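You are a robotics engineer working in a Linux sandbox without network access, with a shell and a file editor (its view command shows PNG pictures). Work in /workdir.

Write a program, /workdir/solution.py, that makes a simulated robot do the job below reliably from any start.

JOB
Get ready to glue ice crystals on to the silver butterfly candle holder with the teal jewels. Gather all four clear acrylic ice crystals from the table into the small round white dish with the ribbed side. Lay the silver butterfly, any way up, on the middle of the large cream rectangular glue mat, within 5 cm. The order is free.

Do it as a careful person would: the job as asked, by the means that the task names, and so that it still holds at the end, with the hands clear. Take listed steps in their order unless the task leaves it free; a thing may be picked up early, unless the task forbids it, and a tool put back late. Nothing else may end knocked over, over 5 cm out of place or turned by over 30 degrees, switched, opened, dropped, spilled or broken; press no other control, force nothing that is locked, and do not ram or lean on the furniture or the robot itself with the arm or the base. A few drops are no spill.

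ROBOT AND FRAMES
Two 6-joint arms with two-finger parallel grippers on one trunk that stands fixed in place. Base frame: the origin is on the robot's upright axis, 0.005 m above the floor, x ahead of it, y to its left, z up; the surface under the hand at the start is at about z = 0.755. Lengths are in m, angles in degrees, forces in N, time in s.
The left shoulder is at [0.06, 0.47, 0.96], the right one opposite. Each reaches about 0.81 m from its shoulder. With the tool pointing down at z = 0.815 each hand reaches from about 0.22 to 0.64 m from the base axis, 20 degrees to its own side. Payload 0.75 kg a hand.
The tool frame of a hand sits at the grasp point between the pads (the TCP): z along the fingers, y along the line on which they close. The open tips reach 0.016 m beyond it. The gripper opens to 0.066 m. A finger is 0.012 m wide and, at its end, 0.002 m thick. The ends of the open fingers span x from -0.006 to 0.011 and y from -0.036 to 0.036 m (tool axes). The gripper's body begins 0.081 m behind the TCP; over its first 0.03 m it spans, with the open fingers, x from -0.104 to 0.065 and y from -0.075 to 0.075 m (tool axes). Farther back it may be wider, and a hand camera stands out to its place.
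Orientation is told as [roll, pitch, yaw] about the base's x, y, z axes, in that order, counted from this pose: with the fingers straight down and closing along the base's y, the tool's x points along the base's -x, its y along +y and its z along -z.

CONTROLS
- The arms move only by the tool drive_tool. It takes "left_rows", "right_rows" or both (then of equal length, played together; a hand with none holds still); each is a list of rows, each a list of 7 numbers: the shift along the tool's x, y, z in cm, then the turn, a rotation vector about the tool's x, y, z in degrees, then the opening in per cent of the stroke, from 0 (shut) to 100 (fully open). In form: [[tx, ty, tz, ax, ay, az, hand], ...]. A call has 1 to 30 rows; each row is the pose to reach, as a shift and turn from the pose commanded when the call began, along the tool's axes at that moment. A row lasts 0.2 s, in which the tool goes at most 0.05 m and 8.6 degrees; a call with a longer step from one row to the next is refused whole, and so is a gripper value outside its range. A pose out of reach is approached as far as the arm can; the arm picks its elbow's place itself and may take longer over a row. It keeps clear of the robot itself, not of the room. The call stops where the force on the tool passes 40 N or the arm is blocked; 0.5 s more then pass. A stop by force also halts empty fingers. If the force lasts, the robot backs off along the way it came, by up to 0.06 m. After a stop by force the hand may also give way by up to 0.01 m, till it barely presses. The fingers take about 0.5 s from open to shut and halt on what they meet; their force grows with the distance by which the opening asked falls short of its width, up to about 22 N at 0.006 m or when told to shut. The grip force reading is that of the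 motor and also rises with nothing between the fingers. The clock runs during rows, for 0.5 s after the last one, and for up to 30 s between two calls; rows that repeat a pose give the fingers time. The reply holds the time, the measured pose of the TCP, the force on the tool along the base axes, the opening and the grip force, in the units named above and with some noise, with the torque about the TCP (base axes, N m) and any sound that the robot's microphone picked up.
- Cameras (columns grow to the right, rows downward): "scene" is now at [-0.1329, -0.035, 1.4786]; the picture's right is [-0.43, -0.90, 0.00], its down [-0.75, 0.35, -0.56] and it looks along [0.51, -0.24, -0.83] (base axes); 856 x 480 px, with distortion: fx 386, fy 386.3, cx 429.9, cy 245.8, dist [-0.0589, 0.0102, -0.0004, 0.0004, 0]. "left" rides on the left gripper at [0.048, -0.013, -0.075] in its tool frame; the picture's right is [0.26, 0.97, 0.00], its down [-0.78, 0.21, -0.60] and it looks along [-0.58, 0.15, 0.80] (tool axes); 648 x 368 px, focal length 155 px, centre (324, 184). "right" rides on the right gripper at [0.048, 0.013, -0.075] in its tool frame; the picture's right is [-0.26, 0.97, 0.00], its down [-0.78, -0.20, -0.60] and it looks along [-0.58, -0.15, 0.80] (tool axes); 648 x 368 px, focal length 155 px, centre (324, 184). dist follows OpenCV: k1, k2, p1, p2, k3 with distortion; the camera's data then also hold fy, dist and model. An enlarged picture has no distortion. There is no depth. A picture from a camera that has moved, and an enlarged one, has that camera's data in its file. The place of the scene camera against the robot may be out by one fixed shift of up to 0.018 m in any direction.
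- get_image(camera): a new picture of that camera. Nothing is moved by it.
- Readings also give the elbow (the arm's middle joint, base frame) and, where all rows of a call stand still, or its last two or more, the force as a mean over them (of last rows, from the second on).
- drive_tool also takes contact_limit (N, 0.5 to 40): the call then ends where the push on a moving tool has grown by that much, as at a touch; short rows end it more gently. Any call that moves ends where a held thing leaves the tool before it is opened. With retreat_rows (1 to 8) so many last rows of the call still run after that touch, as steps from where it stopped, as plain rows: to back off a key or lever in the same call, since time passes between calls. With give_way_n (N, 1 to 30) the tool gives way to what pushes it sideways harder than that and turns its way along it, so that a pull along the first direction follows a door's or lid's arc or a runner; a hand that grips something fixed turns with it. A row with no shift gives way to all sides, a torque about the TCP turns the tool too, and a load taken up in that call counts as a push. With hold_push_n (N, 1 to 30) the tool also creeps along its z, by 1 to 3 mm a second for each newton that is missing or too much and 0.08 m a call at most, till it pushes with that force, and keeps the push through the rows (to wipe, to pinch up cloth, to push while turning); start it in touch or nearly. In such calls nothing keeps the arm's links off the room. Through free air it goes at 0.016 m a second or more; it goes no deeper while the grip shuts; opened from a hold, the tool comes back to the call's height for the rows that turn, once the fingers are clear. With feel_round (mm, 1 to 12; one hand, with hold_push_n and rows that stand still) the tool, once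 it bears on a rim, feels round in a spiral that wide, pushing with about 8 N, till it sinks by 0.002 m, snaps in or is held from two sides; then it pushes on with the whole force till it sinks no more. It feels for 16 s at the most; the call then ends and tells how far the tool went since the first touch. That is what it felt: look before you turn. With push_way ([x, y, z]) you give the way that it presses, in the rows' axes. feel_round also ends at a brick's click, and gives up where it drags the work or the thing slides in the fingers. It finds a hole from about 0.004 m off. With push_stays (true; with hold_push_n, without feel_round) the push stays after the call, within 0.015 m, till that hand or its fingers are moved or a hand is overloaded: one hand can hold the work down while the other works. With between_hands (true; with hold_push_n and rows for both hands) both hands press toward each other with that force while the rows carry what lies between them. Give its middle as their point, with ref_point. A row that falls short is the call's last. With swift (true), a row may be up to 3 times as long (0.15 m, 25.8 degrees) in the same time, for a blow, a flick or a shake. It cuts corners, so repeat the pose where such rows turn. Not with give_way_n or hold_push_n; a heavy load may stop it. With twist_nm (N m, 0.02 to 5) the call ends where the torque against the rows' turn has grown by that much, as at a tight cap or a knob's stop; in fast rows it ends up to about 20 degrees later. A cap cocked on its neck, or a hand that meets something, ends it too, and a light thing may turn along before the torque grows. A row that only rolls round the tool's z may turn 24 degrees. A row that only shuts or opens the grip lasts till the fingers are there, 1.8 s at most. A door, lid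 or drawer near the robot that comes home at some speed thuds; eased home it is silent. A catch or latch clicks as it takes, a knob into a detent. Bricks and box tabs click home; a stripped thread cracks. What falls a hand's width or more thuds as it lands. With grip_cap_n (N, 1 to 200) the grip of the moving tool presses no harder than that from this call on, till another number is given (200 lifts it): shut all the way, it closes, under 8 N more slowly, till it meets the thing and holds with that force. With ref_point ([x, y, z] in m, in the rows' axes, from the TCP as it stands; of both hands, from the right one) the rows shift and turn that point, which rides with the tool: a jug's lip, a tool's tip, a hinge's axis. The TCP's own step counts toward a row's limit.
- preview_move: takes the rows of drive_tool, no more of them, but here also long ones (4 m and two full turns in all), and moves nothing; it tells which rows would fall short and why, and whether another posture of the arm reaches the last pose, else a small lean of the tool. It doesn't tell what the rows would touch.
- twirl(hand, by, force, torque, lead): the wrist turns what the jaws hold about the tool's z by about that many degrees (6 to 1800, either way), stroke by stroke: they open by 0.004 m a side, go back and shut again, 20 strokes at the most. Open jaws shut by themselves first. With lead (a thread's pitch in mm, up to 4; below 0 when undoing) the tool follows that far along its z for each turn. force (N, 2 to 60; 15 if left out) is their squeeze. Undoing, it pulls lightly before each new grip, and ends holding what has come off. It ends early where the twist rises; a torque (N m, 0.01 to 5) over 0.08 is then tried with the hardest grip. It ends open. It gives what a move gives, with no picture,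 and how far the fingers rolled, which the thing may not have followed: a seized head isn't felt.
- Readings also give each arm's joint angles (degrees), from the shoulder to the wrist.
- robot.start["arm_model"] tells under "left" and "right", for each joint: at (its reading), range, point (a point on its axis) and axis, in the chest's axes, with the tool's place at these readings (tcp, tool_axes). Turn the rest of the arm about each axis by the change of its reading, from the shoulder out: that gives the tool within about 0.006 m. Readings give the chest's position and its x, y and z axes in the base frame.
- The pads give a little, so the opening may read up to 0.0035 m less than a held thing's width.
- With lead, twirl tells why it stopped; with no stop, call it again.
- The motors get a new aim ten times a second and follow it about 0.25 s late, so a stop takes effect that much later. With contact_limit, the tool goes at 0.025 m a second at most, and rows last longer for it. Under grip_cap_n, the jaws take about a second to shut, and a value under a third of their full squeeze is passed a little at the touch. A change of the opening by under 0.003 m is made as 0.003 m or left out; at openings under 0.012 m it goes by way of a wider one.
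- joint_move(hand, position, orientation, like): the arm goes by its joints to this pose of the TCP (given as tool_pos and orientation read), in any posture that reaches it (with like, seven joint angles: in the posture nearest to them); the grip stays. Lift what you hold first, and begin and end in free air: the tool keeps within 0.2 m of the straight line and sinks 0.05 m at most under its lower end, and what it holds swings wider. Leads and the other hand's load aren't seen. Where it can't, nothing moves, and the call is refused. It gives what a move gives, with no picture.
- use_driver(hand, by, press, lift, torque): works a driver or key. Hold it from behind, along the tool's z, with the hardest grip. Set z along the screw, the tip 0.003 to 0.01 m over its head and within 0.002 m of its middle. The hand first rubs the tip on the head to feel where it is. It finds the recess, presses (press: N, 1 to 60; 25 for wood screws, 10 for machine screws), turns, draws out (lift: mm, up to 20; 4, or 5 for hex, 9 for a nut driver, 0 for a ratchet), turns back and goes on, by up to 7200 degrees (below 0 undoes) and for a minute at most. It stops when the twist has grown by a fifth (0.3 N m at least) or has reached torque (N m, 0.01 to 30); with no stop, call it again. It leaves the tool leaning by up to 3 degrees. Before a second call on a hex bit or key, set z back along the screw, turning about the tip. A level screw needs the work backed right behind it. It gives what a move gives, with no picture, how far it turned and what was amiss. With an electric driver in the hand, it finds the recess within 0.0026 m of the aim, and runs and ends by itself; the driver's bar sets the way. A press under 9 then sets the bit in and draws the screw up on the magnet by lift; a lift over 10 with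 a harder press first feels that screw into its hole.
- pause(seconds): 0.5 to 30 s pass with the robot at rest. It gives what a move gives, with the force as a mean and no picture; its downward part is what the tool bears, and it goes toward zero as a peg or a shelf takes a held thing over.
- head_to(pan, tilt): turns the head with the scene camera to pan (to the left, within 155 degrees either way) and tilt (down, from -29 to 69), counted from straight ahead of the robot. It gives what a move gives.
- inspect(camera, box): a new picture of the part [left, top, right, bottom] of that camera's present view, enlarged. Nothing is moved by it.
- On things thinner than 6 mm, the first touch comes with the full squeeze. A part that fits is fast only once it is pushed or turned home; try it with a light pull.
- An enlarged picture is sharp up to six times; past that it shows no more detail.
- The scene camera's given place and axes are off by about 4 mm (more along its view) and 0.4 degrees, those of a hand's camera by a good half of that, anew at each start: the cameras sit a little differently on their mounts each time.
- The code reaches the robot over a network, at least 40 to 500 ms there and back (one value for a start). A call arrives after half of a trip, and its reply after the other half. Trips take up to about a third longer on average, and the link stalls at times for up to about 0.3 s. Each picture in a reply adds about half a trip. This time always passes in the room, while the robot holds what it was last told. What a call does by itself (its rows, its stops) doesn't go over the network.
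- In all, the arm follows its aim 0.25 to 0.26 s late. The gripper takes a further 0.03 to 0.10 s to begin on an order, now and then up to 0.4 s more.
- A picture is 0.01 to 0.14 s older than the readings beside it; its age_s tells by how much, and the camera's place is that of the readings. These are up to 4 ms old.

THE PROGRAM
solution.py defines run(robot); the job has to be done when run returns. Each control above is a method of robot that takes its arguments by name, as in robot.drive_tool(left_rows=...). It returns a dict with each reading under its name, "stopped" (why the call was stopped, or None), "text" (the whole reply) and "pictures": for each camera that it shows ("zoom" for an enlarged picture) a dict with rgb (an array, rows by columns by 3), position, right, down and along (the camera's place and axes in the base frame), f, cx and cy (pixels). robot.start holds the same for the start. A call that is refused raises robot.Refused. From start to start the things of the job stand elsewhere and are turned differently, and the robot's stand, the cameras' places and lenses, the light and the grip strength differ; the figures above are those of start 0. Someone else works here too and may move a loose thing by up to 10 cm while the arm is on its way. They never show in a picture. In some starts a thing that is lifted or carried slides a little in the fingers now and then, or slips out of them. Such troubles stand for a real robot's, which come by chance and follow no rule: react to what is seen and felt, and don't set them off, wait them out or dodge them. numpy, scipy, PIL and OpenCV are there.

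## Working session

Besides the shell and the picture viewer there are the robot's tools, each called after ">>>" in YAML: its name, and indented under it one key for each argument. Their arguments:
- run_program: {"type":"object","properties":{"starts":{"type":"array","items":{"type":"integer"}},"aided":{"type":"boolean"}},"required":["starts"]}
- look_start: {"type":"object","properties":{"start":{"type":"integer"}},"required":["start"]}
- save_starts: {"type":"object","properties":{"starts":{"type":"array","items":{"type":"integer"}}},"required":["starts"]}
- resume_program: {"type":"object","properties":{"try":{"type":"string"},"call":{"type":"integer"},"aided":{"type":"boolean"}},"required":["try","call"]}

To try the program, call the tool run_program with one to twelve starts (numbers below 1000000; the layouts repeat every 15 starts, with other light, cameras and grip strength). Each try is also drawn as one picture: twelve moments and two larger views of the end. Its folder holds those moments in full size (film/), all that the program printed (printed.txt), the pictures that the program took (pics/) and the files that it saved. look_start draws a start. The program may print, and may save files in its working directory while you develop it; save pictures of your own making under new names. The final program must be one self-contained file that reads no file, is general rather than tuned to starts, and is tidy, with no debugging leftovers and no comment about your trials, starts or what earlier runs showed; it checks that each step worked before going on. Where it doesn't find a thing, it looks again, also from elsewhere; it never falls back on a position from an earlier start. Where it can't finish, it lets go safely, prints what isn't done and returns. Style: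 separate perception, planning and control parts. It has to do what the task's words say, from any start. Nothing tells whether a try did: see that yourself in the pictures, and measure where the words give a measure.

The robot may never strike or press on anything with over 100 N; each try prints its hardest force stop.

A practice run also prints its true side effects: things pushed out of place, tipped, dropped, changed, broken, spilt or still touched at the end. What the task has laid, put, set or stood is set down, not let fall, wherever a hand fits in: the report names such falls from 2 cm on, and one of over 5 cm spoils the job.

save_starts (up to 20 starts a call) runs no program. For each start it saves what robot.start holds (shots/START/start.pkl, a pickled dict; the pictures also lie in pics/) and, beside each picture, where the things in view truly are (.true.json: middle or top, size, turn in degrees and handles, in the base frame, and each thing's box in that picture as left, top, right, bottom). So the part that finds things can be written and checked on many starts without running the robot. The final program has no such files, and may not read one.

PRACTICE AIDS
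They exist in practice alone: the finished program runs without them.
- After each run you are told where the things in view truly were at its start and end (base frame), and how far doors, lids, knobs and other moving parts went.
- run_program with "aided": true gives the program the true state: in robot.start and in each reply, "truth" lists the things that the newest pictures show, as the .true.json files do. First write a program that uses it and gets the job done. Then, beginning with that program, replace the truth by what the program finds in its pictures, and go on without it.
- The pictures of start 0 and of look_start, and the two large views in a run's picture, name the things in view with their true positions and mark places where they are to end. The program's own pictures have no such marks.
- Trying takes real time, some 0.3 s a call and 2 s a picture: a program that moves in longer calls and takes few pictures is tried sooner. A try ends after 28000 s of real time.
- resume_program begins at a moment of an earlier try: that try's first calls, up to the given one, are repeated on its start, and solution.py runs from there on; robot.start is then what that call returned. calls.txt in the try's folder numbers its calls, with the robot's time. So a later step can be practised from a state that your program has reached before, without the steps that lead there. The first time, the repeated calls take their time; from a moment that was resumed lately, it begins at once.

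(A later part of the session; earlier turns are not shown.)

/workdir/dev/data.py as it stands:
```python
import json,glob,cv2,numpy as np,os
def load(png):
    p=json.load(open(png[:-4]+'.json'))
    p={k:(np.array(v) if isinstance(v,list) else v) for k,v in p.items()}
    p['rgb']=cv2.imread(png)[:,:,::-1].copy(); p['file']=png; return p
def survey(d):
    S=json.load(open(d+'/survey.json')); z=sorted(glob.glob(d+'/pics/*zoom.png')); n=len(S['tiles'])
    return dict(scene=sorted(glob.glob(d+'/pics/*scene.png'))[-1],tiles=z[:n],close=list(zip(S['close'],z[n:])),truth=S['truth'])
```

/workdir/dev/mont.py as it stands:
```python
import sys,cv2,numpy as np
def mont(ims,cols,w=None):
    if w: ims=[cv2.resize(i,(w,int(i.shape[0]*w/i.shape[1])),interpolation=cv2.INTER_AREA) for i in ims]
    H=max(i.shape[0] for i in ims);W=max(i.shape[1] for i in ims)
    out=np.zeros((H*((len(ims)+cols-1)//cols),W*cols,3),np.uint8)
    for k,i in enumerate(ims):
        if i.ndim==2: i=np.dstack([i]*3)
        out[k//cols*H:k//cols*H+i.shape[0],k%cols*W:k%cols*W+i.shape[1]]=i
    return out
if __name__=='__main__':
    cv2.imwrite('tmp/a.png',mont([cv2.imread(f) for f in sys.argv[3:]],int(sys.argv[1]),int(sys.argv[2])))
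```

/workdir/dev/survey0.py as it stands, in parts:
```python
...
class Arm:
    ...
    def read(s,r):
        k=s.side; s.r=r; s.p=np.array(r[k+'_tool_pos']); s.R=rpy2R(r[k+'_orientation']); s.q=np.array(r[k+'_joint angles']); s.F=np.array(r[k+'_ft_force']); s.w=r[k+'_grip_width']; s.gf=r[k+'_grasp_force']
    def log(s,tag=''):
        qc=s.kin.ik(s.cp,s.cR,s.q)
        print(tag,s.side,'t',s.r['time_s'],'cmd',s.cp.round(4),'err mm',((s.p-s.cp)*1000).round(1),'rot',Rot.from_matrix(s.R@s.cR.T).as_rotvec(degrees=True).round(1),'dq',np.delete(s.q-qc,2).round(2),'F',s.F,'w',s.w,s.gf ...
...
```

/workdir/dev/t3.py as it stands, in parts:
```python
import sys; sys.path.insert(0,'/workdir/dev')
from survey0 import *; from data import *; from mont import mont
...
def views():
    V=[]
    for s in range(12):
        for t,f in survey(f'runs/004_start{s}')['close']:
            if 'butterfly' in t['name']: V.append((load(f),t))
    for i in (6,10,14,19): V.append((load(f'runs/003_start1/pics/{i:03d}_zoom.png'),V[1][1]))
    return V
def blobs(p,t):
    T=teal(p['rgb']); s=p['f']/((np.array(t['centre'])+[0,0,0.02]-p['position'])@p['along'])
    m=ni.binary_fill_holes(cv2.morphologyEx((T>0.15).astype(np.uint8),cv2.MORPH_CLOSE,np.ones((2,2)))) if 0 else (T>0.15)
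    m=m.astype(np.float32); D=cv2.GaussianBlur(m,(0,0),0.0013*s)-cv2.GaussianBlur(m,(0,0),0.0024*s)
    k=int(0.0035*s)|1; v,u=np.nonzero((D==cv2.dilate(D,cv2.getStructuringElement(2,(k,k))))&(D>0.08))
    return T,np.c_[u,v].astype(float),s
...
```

View /workdir/tmp/a.png

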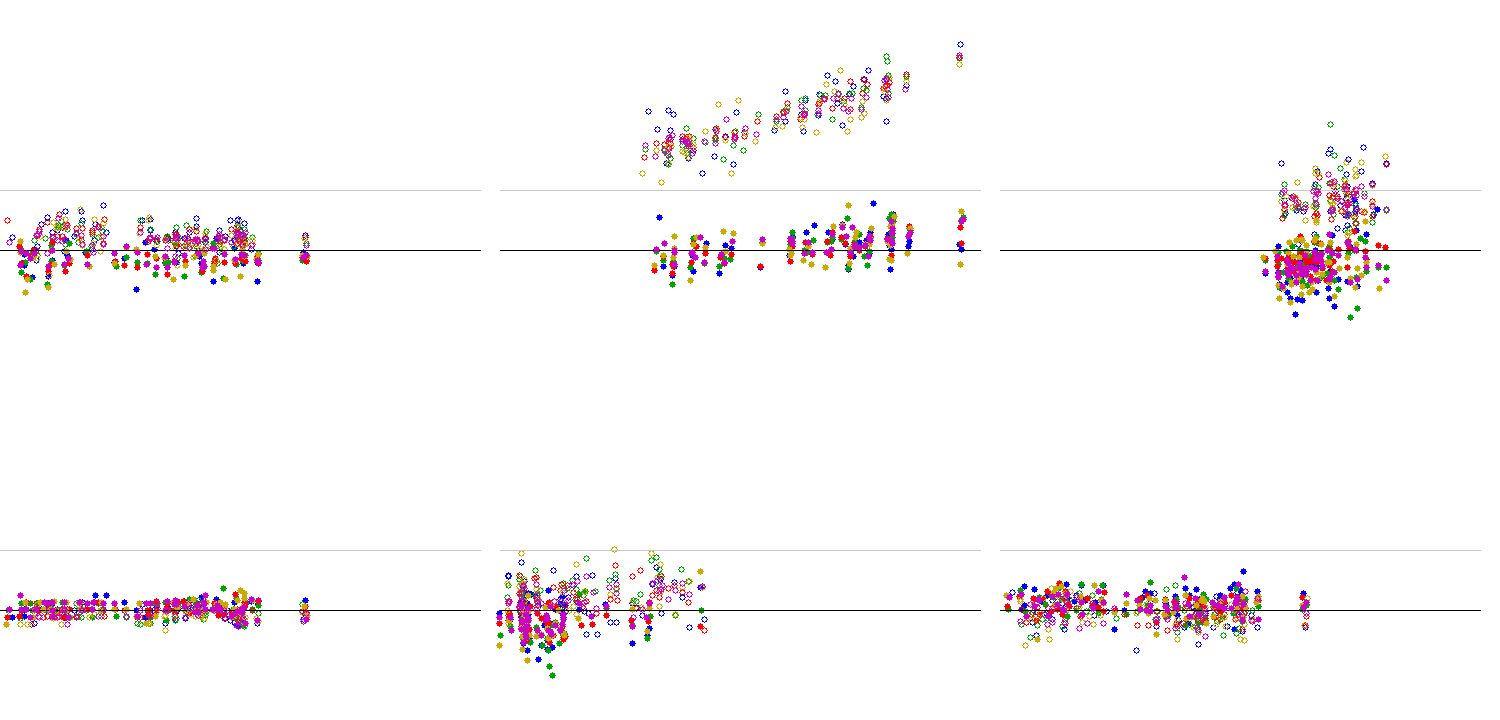

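```bash
cd /workdir && mkdir -p src && cat > src/00_head.py <<'E'
"""Gather four clear ice crystals into the ribbed dish and lay the butterfly on the glue mat.

The file has four parts: perception (pictures to places), planning (places to hand poses),
control (hand poses to robot calls) and the job that ties them together. Lengths are in metres
and angles in radians unless a name says otherwise.
"""
from dataclasses import dataclass, field, replace

import cv2
import numpy as np
from scipy import ndimage
from scipy.optimize import least_squares
from scipy.spatial.transform import Rotation

UP = np.array([0.0, 0.0, 1.0])
NOMINAL_TABLE = 0.755

CRYSTAL_COUNT = 4
CRYSTAL_HEIGHT = 0.014
CRYSTAL_RADIUS = 0.014
DISH_HEIGHT = 0.046
DISH_FLOOR = 0.008
DISH_RADIUS = 0.0445
DISH_BORE = 0.0385
MAT_SIZE = (0.24, 0.19)

# The butterfly's own frame: origin in the middle of its round foot, x toward the jewelled
# body, y along the span, z from the foot toward the feelers.
FOOT_RADIUS = 0.0425
BUTTERFLY_MIDDLE = np.array([0.0, 0.0, 0.053])
BODY_JEWELS = np.linspace([33.5, 0, 6.6], [33.5, 0, 57.6], 10) / 1000
WING_JEWELS = np.array([
    [28.7, 9.3, 60.7], [26.9, 13.2, 65.7], [25.1, 17.0, 70.6], [23.1, 20.8, 75.3],
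    [21.4, 24.9, 79.9], [19.5, 28.5, 84.7], [18.0, 33.1, 89.3], [15.8, 37.4, 93.2],
    [13.7, 41.9, 96.4], [11.7, 46.8, 99.0], [9.3, 52.2, 101.1], [7.1, 57.4, 103.2],
    [4.4, 62.5, 105.2], [16.1, 36.8, 62.3], [13.6, 42.0, 63.7], [11.6, 47.3, 66.1],
    [8.9, 52.6, 68.0], [14.8, 39.6, 78.9], [12.5, 44.3, 81.7], [10.9, 49.6, 85.0],
    [8.2, 54.3, 88.3]]) / 1000
JEWELS = np.vstack([BODY_JEWELS, WING_JEWELS, WING_JEWELS * [1, -1, 1]])
JEWEL_NORMALS = np.repeat([[1, 0, 0], [0.91, 0.41, 0], [0.91, -0.41, 0]],
                          [len(BODY_JEWELS), len(WING_JEWELS), len(WING_JEWELS)], axis=0)


def unit(vector):
    vector = np.asarray(vector, float)
    return vector / np.linalg.norm(vector, axis=-1, keepdims=True)


def wrap(angle):
    return (angle + np.pi) % (2 * np.pi) - np.pi


def heading(vector):
    return np.arctan2(vector[1], vector[0])


def flat_distance(a, b):
    return np.linalg.norm(np.asarray(a)[..., :2] - np.asarray(b)[..., :2], axis=-1)


def at_height(point, z):
    return np.array([point[0], point[1], z])


def circle(count):
    angles = np.arange(count) * 2 * np.pi / count
    return np.stack([np.cos(angles), np.sin(angles), np.zeros(count)], axis=1)


def about_z(angle):
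    c, s = np.cos(angle), np.sin(angle)
    return np.array([[c, -s, 0], [s, c, 0], [0, 0, 1]])


def about_y(angle):
    c, s = np.cos(angle), np.sin(angle)
    return np.array([[c, 0, s], [0, 1, 0], [-s, 0, c]])


def turned(rotation_vector):
    return Rotation.from_rotvec(rotation_vector).as_matrix()


E
cat > src/10_picture.py <<'E'
# ----------------------------------------------------------------------------------------------
# Perception
# ----------------------------------------------------------------------------------------------

@dataclass
class Picture:
    """An image with its camera; the rows of axes are the picture's right, down and along."""
    rgb: np.ndarray
    position: np.ndarray
    axes: np.ndarray
    focal: np.ndarray
    centre: np.ndarray
    distortion: np.ndarray = field(default_factory=lambda: np.zeros(5))

    @classmethod
    def from_reply(cls, data):
        return cls(np.asarray(data["rgb"], np.float32), np.array(data["position"], float),
                   np.array([data["right"], data["down"], data["along"]], float),
                   np.array([data["f"], data.get("fy", data["f"])], float),
                   np.array([data["cx"], data["cy"]], float) - 0.5,
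                   np.array(data.get("dist", np.zeros(5)), float))

    @property
    def size(self):
        return np.array(self.rgb.shape[1::-1])

    def project(self, points):
        """Pixels of points in the base frame; points out of view land far outside."""
        local = (np.asarray(points) - self.position) @ self.axes.T
        plane = local[..., :2] / np.maximum(local[..., 2:], 1e-4)
        if self.distortion.any():
            k1, k2, p1, p2, k3 = self.distortion
            x, y = plane[..., :1], plane[..., 1:]
            r2 = np.minimum(x * x + y * y, 4.0)
            plane = (plane * (1 + k1 * r2 + k2 * r2 ** 2 + k3 * r2 ** 3 + 2 * (p2 * x + p1 * y))
                     + r2 * [p2, p1])
        return np.clip(plane * self.focal + self.centre, -3e4, 3e4)

    def rays(self, pixels):
        plane = (np.asarray(pixels, float) - self.centre) / self.focal
        if self.distortion.any():
            plane = cv2.undistortPoints(plane.reshape(-1, 1, 2), np.eye(3),
                                        self.distortion).reshape(plane.shape)
        return plane @ self.axes[:2] + self.axes[2]

    def on_level(self, pixels, z):
        """Where the rays through the pixels meet the level plane at height z."""
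        rays = self.rays(pixels)
        return self.position + rays * (z - self.position[2]) / np.minimum(rays[..., 2:], -1e-3)

    def scale_at(self, point):
        """Pixels per metre at a point."""
        return self.focal[0] / max((point - self.position) @ self.axes[2], 0.02)

    def shows(self, points, margin=0):
        pixels = self.project(points)
        return np.all((pixels >= margin) & (pixels < self.size - margin), axis=-1)

    def overhead(self, middle, extent, step):
        """The same view with the camera turned straight down: step metres a pixel at the
        height of middle. What lies outside the view is black."""
        size = np.round(np.broadcast_to(extent, 2) / step).astype(int)
        axes = np.diag([1.0, -1.0, -1.0])
        offset = axes @ (middle - self.position) / step
        view = Picture(None, self.position, axes, np.full(2, offset[2]),
                       (size - 1) / 2 - offset[:2])
        pixels = np.stack(np.meshgrid(np.arange(size[0]), np.arange(size[1])), axis=-1)
        source = self.project(view.on_level(pixels, middle[2])).astype(np.float32)
        smooth = blur(self.rgb, np.clip(0.35 * step * self.scale_at(middle), 0.1, 3))
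        view.rgb = cv2.remap(smooth, source, None, cv2.INTER_LINEAR)
        view.rgb[np.any((source < 0) | (source > self.size - 1), axis=-1)] = 0
        return view


def blur(image, sigma):
    return cv2.GaussianBlur(np.asarray(image, np.float32), (0, 0), float(sigma))


def masked_blur(image, mask, sigma):
    return blur(image * mask, sigma) / np.maximum(blur(mask, sigma), 1e-3)


def sample(image, pixels):
    """Interpolated values of a one-channel image; zero outside it."""
    return ndimage.map_coordinates(image, [pixels[..., 1], pixels[..., 0]], order=1)


def peaks(score, spacing, least, count):
    """Pixels of the highest local maxima, best first."""
    rows, columns = np.nonzero((score == ndimage.maximum_filter(score, spacing)) & (score > least))
    order = np.argsort(-score[rows, columns])[:count]
    return np.stack([columns[order], rows[order]], axis=1).astype(float)


def local_median(image, window, span):
    """Median over a square window, for values within span of the whole image's median."""
    small = cv2.resize(image, None, fx=0.25, fy=0.25, interpolation=cv2.INTER_AREA)
    filtered = ndimage.median_filter(small, int(window / 4) | 1, mode="reflect")
    return cv2.resize(filtered, image.shape[::-1], interpolation=cv2.INTER_LINEAR)


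def light_and_blue(rgb):
    """Log brightness and log blue-to-warm ratio; their local differences ignore the exposure."""
    logs = np.log(rgb + 2)
    return logs.mean(axis=2), logs[..., 2] - 0.7 * logs[..., 0] - 0.3 * logs[..., 1]


def stitch(overview, tiles, low, high, step):
    """Blend enlarged parts of the overview into one overhead picture between two corners."""
    size = np.round((high - low)[:2] / step).astype(int)
    whole = overview.overhead((low + high) / 2, size * step, step)
    total = whole.rgb * 1e-3
    weights = np.full(total.shape[:2], 1e-3, np.float32)
    for tile in tiles:
        corners = np.array([[0, 0], [1, 0], [1, 1], [0, 1]]) * (tile.size - 1)
        warp = cv2.getPerspectiveTransform(
            np.float32(corners), np.float32(whole.project(tile.position + tile.rays(corners))))
        ramps = [np.minimum(np.arange(n), np.arange(n)[::-1]).clip(0, 60) / 60 for n in tile.size]
        weight = cv2.warpPerspective(np.float32(np.outer(ramps[1], ramps[0])), warp, size)
        part = cv2.warpPerspective(blur(tile.rgb, 0.5), warp, size)
        inside = weight > 0.5
        if inside.any():
            gain = np.median((whole.rgb[inside] + 1) / (part[inside] + 1), axis=0)
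            total += part * gain * weight[..., None]
            weights += weight
    return replace(whole, rgb=total / weights[..., None])


E
cat > src/11_crystal.py <<'E'
@dataclass
class Crystal:
    position: np.ndarray
    outline: np.ndarray
    clutter: np.ndarray
    score: float
    info: dict = None

    def width_along(self, direction):
        return np.ptp(self.outline @ direction)


def best_loop(evidence):
    """The closed path, one column a row and one column a step at most, with most evidence."""
    rows, columns = evidence.shape
    total, came_from = np.zeros(columns), []
    for row in np.vstack([evidence] * 3):
        padded = np.pad(total, 2, constant_values=-np.inf)
        options = np.stack([padded[k:k + columns] - 0.06 * (k - 2) ** 2 for k in range(5)])
        came_from.append(np.arange(columns) + options.argmax(axis=0) - 2)
        total = options.max(axis=0) + row
    path = [total.argmax()]
    for step in came_from[:0:-1]:
        path.append(step[path[-1]])
    return np.array(path[::-1][rows:2 * rows])


class CrystalFinder:
    """A clear crystal shows as a slightly bluer patch with a faint but sharp outline, lying on
    a plain surface."""

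    def __init__(self, view, table):
        self.view, self.level = view, table + CRYSTAL_HEIGHT / 2
        self.mm = mm = view.scale_at(at_height(view.position, self.level)) / 1000
        light, blue = light_and_blue(view.rgb)
        self.light = blur(light, 0.7 * mm) - local_median(light, 56 * mm, 1)
        tint = blur(blue, 1.2 * mm) - local_median(blue, 56 * mm, 1)
        bright = light > np.percentile(light, 85) - 0.75
        plain = bright & (self.light > -0.2) & (tint > -0.06) & (tint < 0.15)
        self.plain = cv2.erode(np.float32(plain), np.ones((int(3 * mm) | 1,) * 2))
        self.seen = view.rgb.any(axis=2)
        self.blue = masked_blur(blue, self.plain, 0.9 * mm)
        self.patches = masked_blur(blue, self.plain, 5 * mm) - masked_blur(blue, self.plain, 13 * mm)
        fine = blur(light, max(0.5 * mm, 0.7)) - masked_blur(light, self.plain, 1.8 * mm)
        self.slope_v, self.slope_u = np.gradient(fine * mm) * self.plain
        sharp = np.minimum(np.hypot(self.slope_u, self.slope_v), 0.008)
        self.facets = masked_blur(sharp, self.plain, 7 * mm) - masked_blur(sharp, self.plain, 16 * mm)

    def find(self, count=150):
        promise = (self.patches + 3 * self.facets) * (blur(self.plain, 6 * self.mm) > 0.7)
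        found = [self.examine(pixel) for pixel in peaks(promise, int(15 * self.mm), 0.0015, count)]
        kept = []
        for crystal in sorted(found, key=lambda c: -c.score):
            if all(flat_distance(crystal.position, other.position) > 0.016 for other in kept):
                kept.append(crystal)
        return kept

    def examine(self, pixel):
        spokes = circle(60)[:, :2]
        radii = np.arange(0, 26, 0.5)
        first, last = 12, 37
        rows = np.arange(len(spokes))
        for _ in range(3):
            grid = pixel + spokes[:, None] * radii[:, None] * self.mm
            blue, plain = sample(self.blue, grid), sample(self.plain, grid) > 0.9
            edge = np.abs(sample(self.slope_u, grid) * spokes[:, :1]
                          + sample(self.slope_v, grid) * spokes[:, 1:])
            grain = max(np.median(edge[:, last:][plain[:, last:]]) if plain[:, last:].any() else 1, 4e-4)
            step = (np.roll(blue, 3, axis=1) - np.roll(blue, -3, axis=1)) * np.roll(plain, -3, axis=1)
            evidence = np.tanh(step / 0.015) + np.tanh(edge / (6 * grain))
            border = first + best_loop(evidence[:, first:last])
            outline = cv2.convexHull(np.float32(grid[rows, border]))[:, 0]
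            moments = cv2.moments(outline)
            pixel = np.array([moments["m10"], moments["m01"]]) / moments["m00"]
        beyond = np.arange(len(radii)) - border[:, None]
        inside, ring = beyond < -2, (beyond > 4) & (beyond < 16)
        usable = ring & plain
        if usable.sum() < 0.3 * ring.sum():
            usable = ring
        info = dict(
            tint=np.median(blue[inside]) - np.median(blue[usable]),
            stepq=np.percentile(step[rows, border], 30),
            edge=np.median(edge[rows, border]) / max(np.percentile(edge[usable], 75), 6e-4),
            edgeq=np.percentile(edge[rows, border], 25) / max(np.percentile(edge[usable], 75), 6e-4),
            ring=plain[ring].mean(), inner=plain[inside].mean(),
            area=moments["m00"] / self.mm ** 2,
            solid=cv2.contourArea(np.float32(grid[rows, border])) / moments["m00"],
            shade=np.median(sample(self.light, grid)[inside]),
            rough=np.percentile(edge[usable], 75), e=np.median(edge[rows, border]))
        score = min(info["tint"] / 0.01, 1.5) * min(info["edge"] / 3, 1.5) * (info["ring"] > 0.5) * (info["inner"] > 0.9)
        return Crystal(self.view.on_level(pixel, self.level), self.view.on_level(outline, self.level), None, score, info)


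E
cat > dev/per.py <<'E'
import glob,sys,time,pickle
sys.path.insert(0,'/workdir/dev')
import data
from mont import mont
exec(''.join(open(f).read() for f in sorted(glob.glob('/workdir/src/*.py'))))
np.set_printoptions(suppress=True,linewidth=200,precision=4)
def P(f): return Picture.from_reply(data.load(f))
def T(truth,k): return [t for t in truth if k in t['name'] and 'centre' in t]
def u8(rgb): return np.ascontiguousarray(np.clip(rgb,0,255).astype(np.uint8)[:,:,::-1])
def stretch(rgb,k=700):
    l=np.log(rgb+2); return u8(128+(l-np.median(l,(0,1)))*k)
def poly(im,uv,c=(0,0,255)): cv2.polylines(im,[np.int32(np.round(uv))],True,c,1)
def txt(im,s,y=12): cv2.putText(im,s,(2,y),0,0.4,(0,255,255),1)
E
cat > dev/t6.py <<'E'
from per import *
A=[]
for s in range(12):
    S=data.survey(f'runs/004_start{s}'); ov=P(S['scene']); tiles=[P(f) for f in S['tiles']]
    d=np.array(T(S['truth'],'butterfly')[0]['centre']); m=np.array(T(S['truth'],'crystal')[0]['centre']); c=at_height((d+m)/2,0.762)
    t0=time.time(); W=stitch(ov,tiles,c-[.45,.6,0],c+[.45,.6,0],0.001); t1=time.time()
    pickle.dump(vars(W),open(f'tmp/W{s}.pkl','wb'))
    F=CrystalFinder(W,0.755).find(); tr=np.array([t['centre'] for t in T(S['truth'],'crystal')])
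    print('==',s,len(F),'%.1f %.1f'%(t1-t0,time.time()-t1)); nf=0
    for c in F:
        ok=flat_distance(tr,c.position).min()<0.032 and c.score>0.2; nf+=not ok
        if ok or nf<3:
            print('T' if ok else ' F','%.2f'%c.score,' '.join(f'{k} {v:.3g}' for k,v in c.info.items())) if (not ok or c.score<1.6) and c.score>0.5 else 0
            v=W.overhead(c.position,0.07,0.0005); im=stretch(v.rgb,500); poly(im,v.project(c.outline)); txt(im,f'{s} {"T" if ok else "F"} {c.score:.2f}'); A.append(im)
cv2.imwrite('tmp/a.png',mont(A,12)); cv2.imwrite('tmp/b.png',u8(W.rgb))
E
python3 dev/t6.py
```

```text
== 0 137 0.5 2.9
 F 1.90 tint 0.0384 stepq 0.00948 edge 3.79 edgeq 2.57 ring 0.518 inner 1 area 128 solid 0.996 shade 0.508 rough 0.0092 e 0.0349
 F 1.33 tint 0.0201 stepq 0.00718 edge 2.66 edgeq 1.24 ring 1 inner 1 area 167 solid 0.952 shade 0.0372 rough 0.00327 e 0.00871
T 1.26 tint 0.0245 stepq 0.0116 edge 2.52 edgeq 1.98 ring 1 inner 1 area 359 solid 0.969 shade -0.0276 rough 0.00287 e 0.00723
== 1 146 0.5 2.8
 F 2.25 tint 0.0155 stepq 0.00183 edge 4.71 edgeq 0.931 ring 0.708 inner 1 area 224 solid 0.955 shade 0.144 rough 0.00326 e 0.0154
 F 1.82 tint 0.0445 stepq 0.0196 edge 3.64 edgeq 1.87 ring 0.502 inner 1 area 130 solid 0.996 shade 0.477 rough 0.00993 e 0.0361
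T 1.34 tint 0.0191 stepq 0.0115 edge 2.67 edgeq 1.73 ring 1 inner 1 area 420 solid 0.982 shade -0.000605 rough 0.0022 e 0.00588
T 1.27 tint 0.0185 stepq 0.0102 edge 2.55 edgeq 1.23 ring 1 inner 1 area 373 solid 0.992 shade -0.0335 rough 0.00346 e 0.00882
== 2 142 0.4 2.7
 F 1.69 tint 0.0284 stepq 0 edge 3.38 edgeq 2.37 ring 0.583 inner 1 area 131 solid 0.991 shade 0.482 rough 0.0101 e 0.034
T 1.44 tint 0.0498 stepq 0.00964 edge 2.87 edgeq 1.94 ring 1 inner 1 area 146 solid 0.97 shade 0.155 rough 0.0046 e 0.0132
 F 1.39 tint 0.00927 stepq 0 edge 5.59 edgeq 0.25 ring 0.63 inner 1 area 346 solid 0.992 shade 0.144 rough 0.00367 e 0.0205
T 1.19 tint 0.00983 stepq 0.00624 edge 3.63 edgeq 3.21 ring 1 inner 1 area 378 solid 0.983 shade -0.0178 rough 0.0023 e 0.00835
T 0.94 tint 0.00954 stepq 0.00654 edge 2.96 edgeq 1.63 ring 1 inner 1 area 427 solid 0.982 shade -0.0273 rough 0.00281 e 0.00833
== 3 136 0.4 2.8
 F 2.05 tint 0.0388 stepq 0.00814 edge 4.09 edgeq 2.76 ring 0.524 inner 0.997 area 126 solid 0.996 shade 0.488 rough 0.00938 e 0.0384
T 1.49 tint 0.0162 stepq 0.00917 edge 2.98 edgeq 1.59 ring 1 inner 1 area 422 solid 0.979 shade 0.0127 rough 0.00253 e 0.00753
T 1.37 tint 0.0153 stepq 0.00921 edge 2.74 edgeq 1.72 ring 1 inner 1 area 415 solid 0.974 shade 0.0223 rough 0.00267 e 0.00734
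T 1.24 tint 0.0122 stepq 0.00828 edge 3.05 edgeq 1.96 ring 0.758 inner 1 area 382 solid 0.982 shade 0.0265 rough 0.00304 e 0.00928
 F 1.21 tint 0.0313 stepq -0 edge 2.42 edgeq 1 ring 0.547 inner 1 area 325 solid 0.97 shade 0.121 rough 0.00369 e 0.00893
T 1.14 tint 0.0159 stepq 0.00934 edge 2.28 edgeq 1.46 ring 1 inner 1 area 427 solid 0.965 shade 0.0151 rough 0.00271 e 0.00618
== 4 144 0.4 2.8
 F 2.03 tint 0.0536 stepq 0.0215 edge 4.06 edgeq 2.27 ring 0.541 inner 1 area 130 solid 0.996 shade 0.512 rough 0.0102 e 0.0416
 F 1.67 tint 0.0224 stepq 0.0164 edge 3.34 edgeq 2.24 ring 0.571 inner 0.96 area 203 solid 0.973 shade 0.00934 rough 0.0114 e 0.0379
T 1.05 tint 0.0164 stepq 0.00911 edge 2.1 edgeq 1.47 ring 1 inner 1 area 253 solid 0.963 shade 0.0145 rough 0.00367 e 0.00771
T 0.98 tint 0.0159 stepq 0.0105 edge 1.97 edgeq 1.15 ring 1 inner 1 area 476 solid 0.972 shade 0.0167 rough 0.00406 e 0.00799
== 5 137 0.4 2.7
 F 1.76 tint 0.0334 stepq 0.00813 edge 3.52 edgeq 1.25 ring 0.891 inner 0.927 area 179 solid 0.964 shade 0.114 rough 0.00942 e 0.0332
 F 1.54 tint 0.0152 stepq 0.00963 edge 3.08 edgeq 2.09 ring 0.556 inner 0.916 area 271 solid 0.934 shade 0.0362 rough 0.00906 e 0.0279
T 1.08 tint 0.015 stepq 0.00766 edge 2.17 edgeq 1.23 ring 1 inner 1 area 392 solid 0.971 shade 0.0282 rough 0.0037 e 0.00802
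T 0.79 tint 0.00815 stepq 0.00627 edge 2.91 edgeq 1.7 ring 1 inner 1 area 387 solid 0.982 shade 0.00946 rough 0.00313 e 0.00911
T 0.68 tint 0.0105 stepq 0.00672 edge 1.94 edgeq 0.658 ring 1 inner 1 area 463 solid 0.98 shade 0.0156 rough 0.00341 e 0.00662
== 6 144 0.5 2.8
 F 1.69 tint 0.0341 stepq -0 edge 3.39 edgeq 2.06 ring 0.565 inner 1 area 128 solid 0.996 shade 0.575 rough 0.0136 e 0.0459
T 1.43 tint 0.0159 stepq 0.00927 edge 2.87 edgeq 1.88 ring 1 inner 1 area 376 solid 0.969 shade -0.0476 rough 0.00326 e 0.00934
T 1.37 tint 0.0134 stepq 0.0111 edge 3.07 edgeq 2.29 ring 1 inner 1 area 452 solid 0.984 shade -0.0436 rough 0.00387 e 0.0119
 F 1.14 tint 0.0161 stepq 0 edge 2.28 edgeq 1.36 ring 0.583 inner 1 area 133 solid 0.951 shade 0.103 rough 0.00572 e 0.013
== 7 137 0.5 2.8
T 1.52 tint 0.0156 stepq 0.00852 edge 3.04 edgeq 1.88 ring 1 inner 1 area 390 solid 0.986 shade -0.0206 rough 0.00288 e 0.00875
 F 1.38 tint 0.0346 stepq 0.0133 edge 2.77 edgeq 0.404 ring 0.747 inner 1 area 375 solid 0.97 shade 0.0992 rough 0.00397 e 0.011
 F 1.23 tint 0.0108 stepq 0.0027 edge 3.41 edgeq 2.28 ring 0.861 inner 1 area 198 solid 0.97 shade 0.0282 rough 0.00429 e 0.0146
T 1.19 tint 0.0111 stepq 0.00786 edge 3.22 edgeq 2.87 ring 1 inner 1 area 367 solid 0.983 shade -0.0427 rough 0.00289 e 0.00931
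T 1.10 tint 0.0148 stepq 0.0107 edge 2.22 edgeq 1.27 ring 1 inner 1 area 402 solid 0.968 shade -0.00817 rough 0.00191 e 0.00424
== 8 145 0.4 2.9
T 1.44 tint 0.0188 stepq 0.00803 edge 2.89 edgeq 1.49 ring 1 inner 1 area 152 solid 0.942 shade 0.132 rough 0.00534 e 0.0154
T 1.32 tint 0.0159 stepq 0.00845 edge 2.65 edgeq 1.63 ring 1 inner 1 area 433 solid 0.985 shade 0.0261 rough 0.00366 e 0.00967
 F 1.15 tint 0.0399 stepq 0 edge 2.31 edgeq 1.79 ring 0.789 inner 0.932 area 146 solid 0.96 shade -0.0564 rough 0.011 e 0.0253
 F 1.08 tint 0.0353 stepq 0.00481 edge 2.16 edgeq 1.23 ring 0.711 inner 1 area 245 solid 0.953 shade 0.0179 rough 0.00423 e 0.00914
T 0.81 tint 0.0169 stepq 0.00875 edge 1.63 edgeq 1.26 ring 1 inner 1 area 456 solid 0.974 shade 0.0233 rough 0.00497 e 0.00809
T 0.81 tint 0.0106 stepq 0.0065 edge 2.28 edgeq 1.32 ring 1 inner 1 area 422 solid 0.979 shade 0.0254 rough 0.00423 e 0.00966
== 9 141 0.4 2.8
 F 1.71 tint 0.0126 stepq 0.00705 edge 4.07 edgeq 2.74 ring 1 inner 1 area 429 solid 0.971 shade 0.00817 rough 0.00228 e 0.00927
 F 1.60 tint 0.0279 stepq 0.00683 edge 3.21 edgeq 2.33 ring 0.589 inner 1 area 133 solid 0.988 shade 0.549 rough 0.0135 e 0.0433
T 1.26 tint 0.016 stepq 0.00889 edge 2.52 edgeq 1.49 ring 1 inner 1 area 447 solid 0.975 shade -0.00401 rough 0.00321 e 0.00808
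T 1.08 tint 0.0125 stepq 0.00605 edge 2.58 edgeq 1.37 ring 1 inner 1 area 404 solid 0.978 shade 0.0122 rough 0.00263 e 0.00677
T 0.79 tint 0.0113 stepq 0.00504 edge 2.09 edgeq 1.25 ring 1 inner 1 area 478 solid 0.977 shade -0.00466 rough 0.00235 e 0.00492
== 10 141 0.4 2.8
 F 2.25 tint 0.0204 stepq 0.00494 edge 4.84 edgeq 0.383 ring 0.524 inner 1 area 122 solid 0.983 shade 0.439 rough 0.00124 e 0.00602
 F 1.91 tint 0.0399 stepq 0.00754 edge 3.83 edgeq 0.365 ring 1 inner 1 area 465 solid 0.98 shade 0.165 rough 0.0064 e 0.0245
T 1.53 tint 0.016 stepq 0.00932 edge 3.06 edgeq 2.12 ring 1 inner 1 area 426 solid 0.98 shade -0.0091 rough 0.00278 e 0.00853
T 1.00 tint 0.0164 stepq 0.0111 edge 2 edgeq 1.2 ring 1 inner 1 area 387 solid 0.978 shade -0.0096 rough 0.00516 e 0.0103
== 11 144 0.4 2.9
 F 2.25 tint 0.0438 stepq -0 edge 5.09 edgeq 0.834 ring 0.633 inner 1 area 350 solid 0.984 shade 0.0652 rough 0.00115 e 0.00585
T 1.42 tint 0.02 stepq 0.00725 edge 2.84 edgeq 2.02 ring 0.989 inner 1 area 420 solid 0.987 shade -0.00342 rough 0.00307 e 0.00871
 F 1.21 tint 0.0195 stepq 0.00193 edge 2.43 edgeq 1.82 ring 1 inner 1 area 187 solid 0.957 shade 0.0248 rough 0.00245 e 0.00595
```

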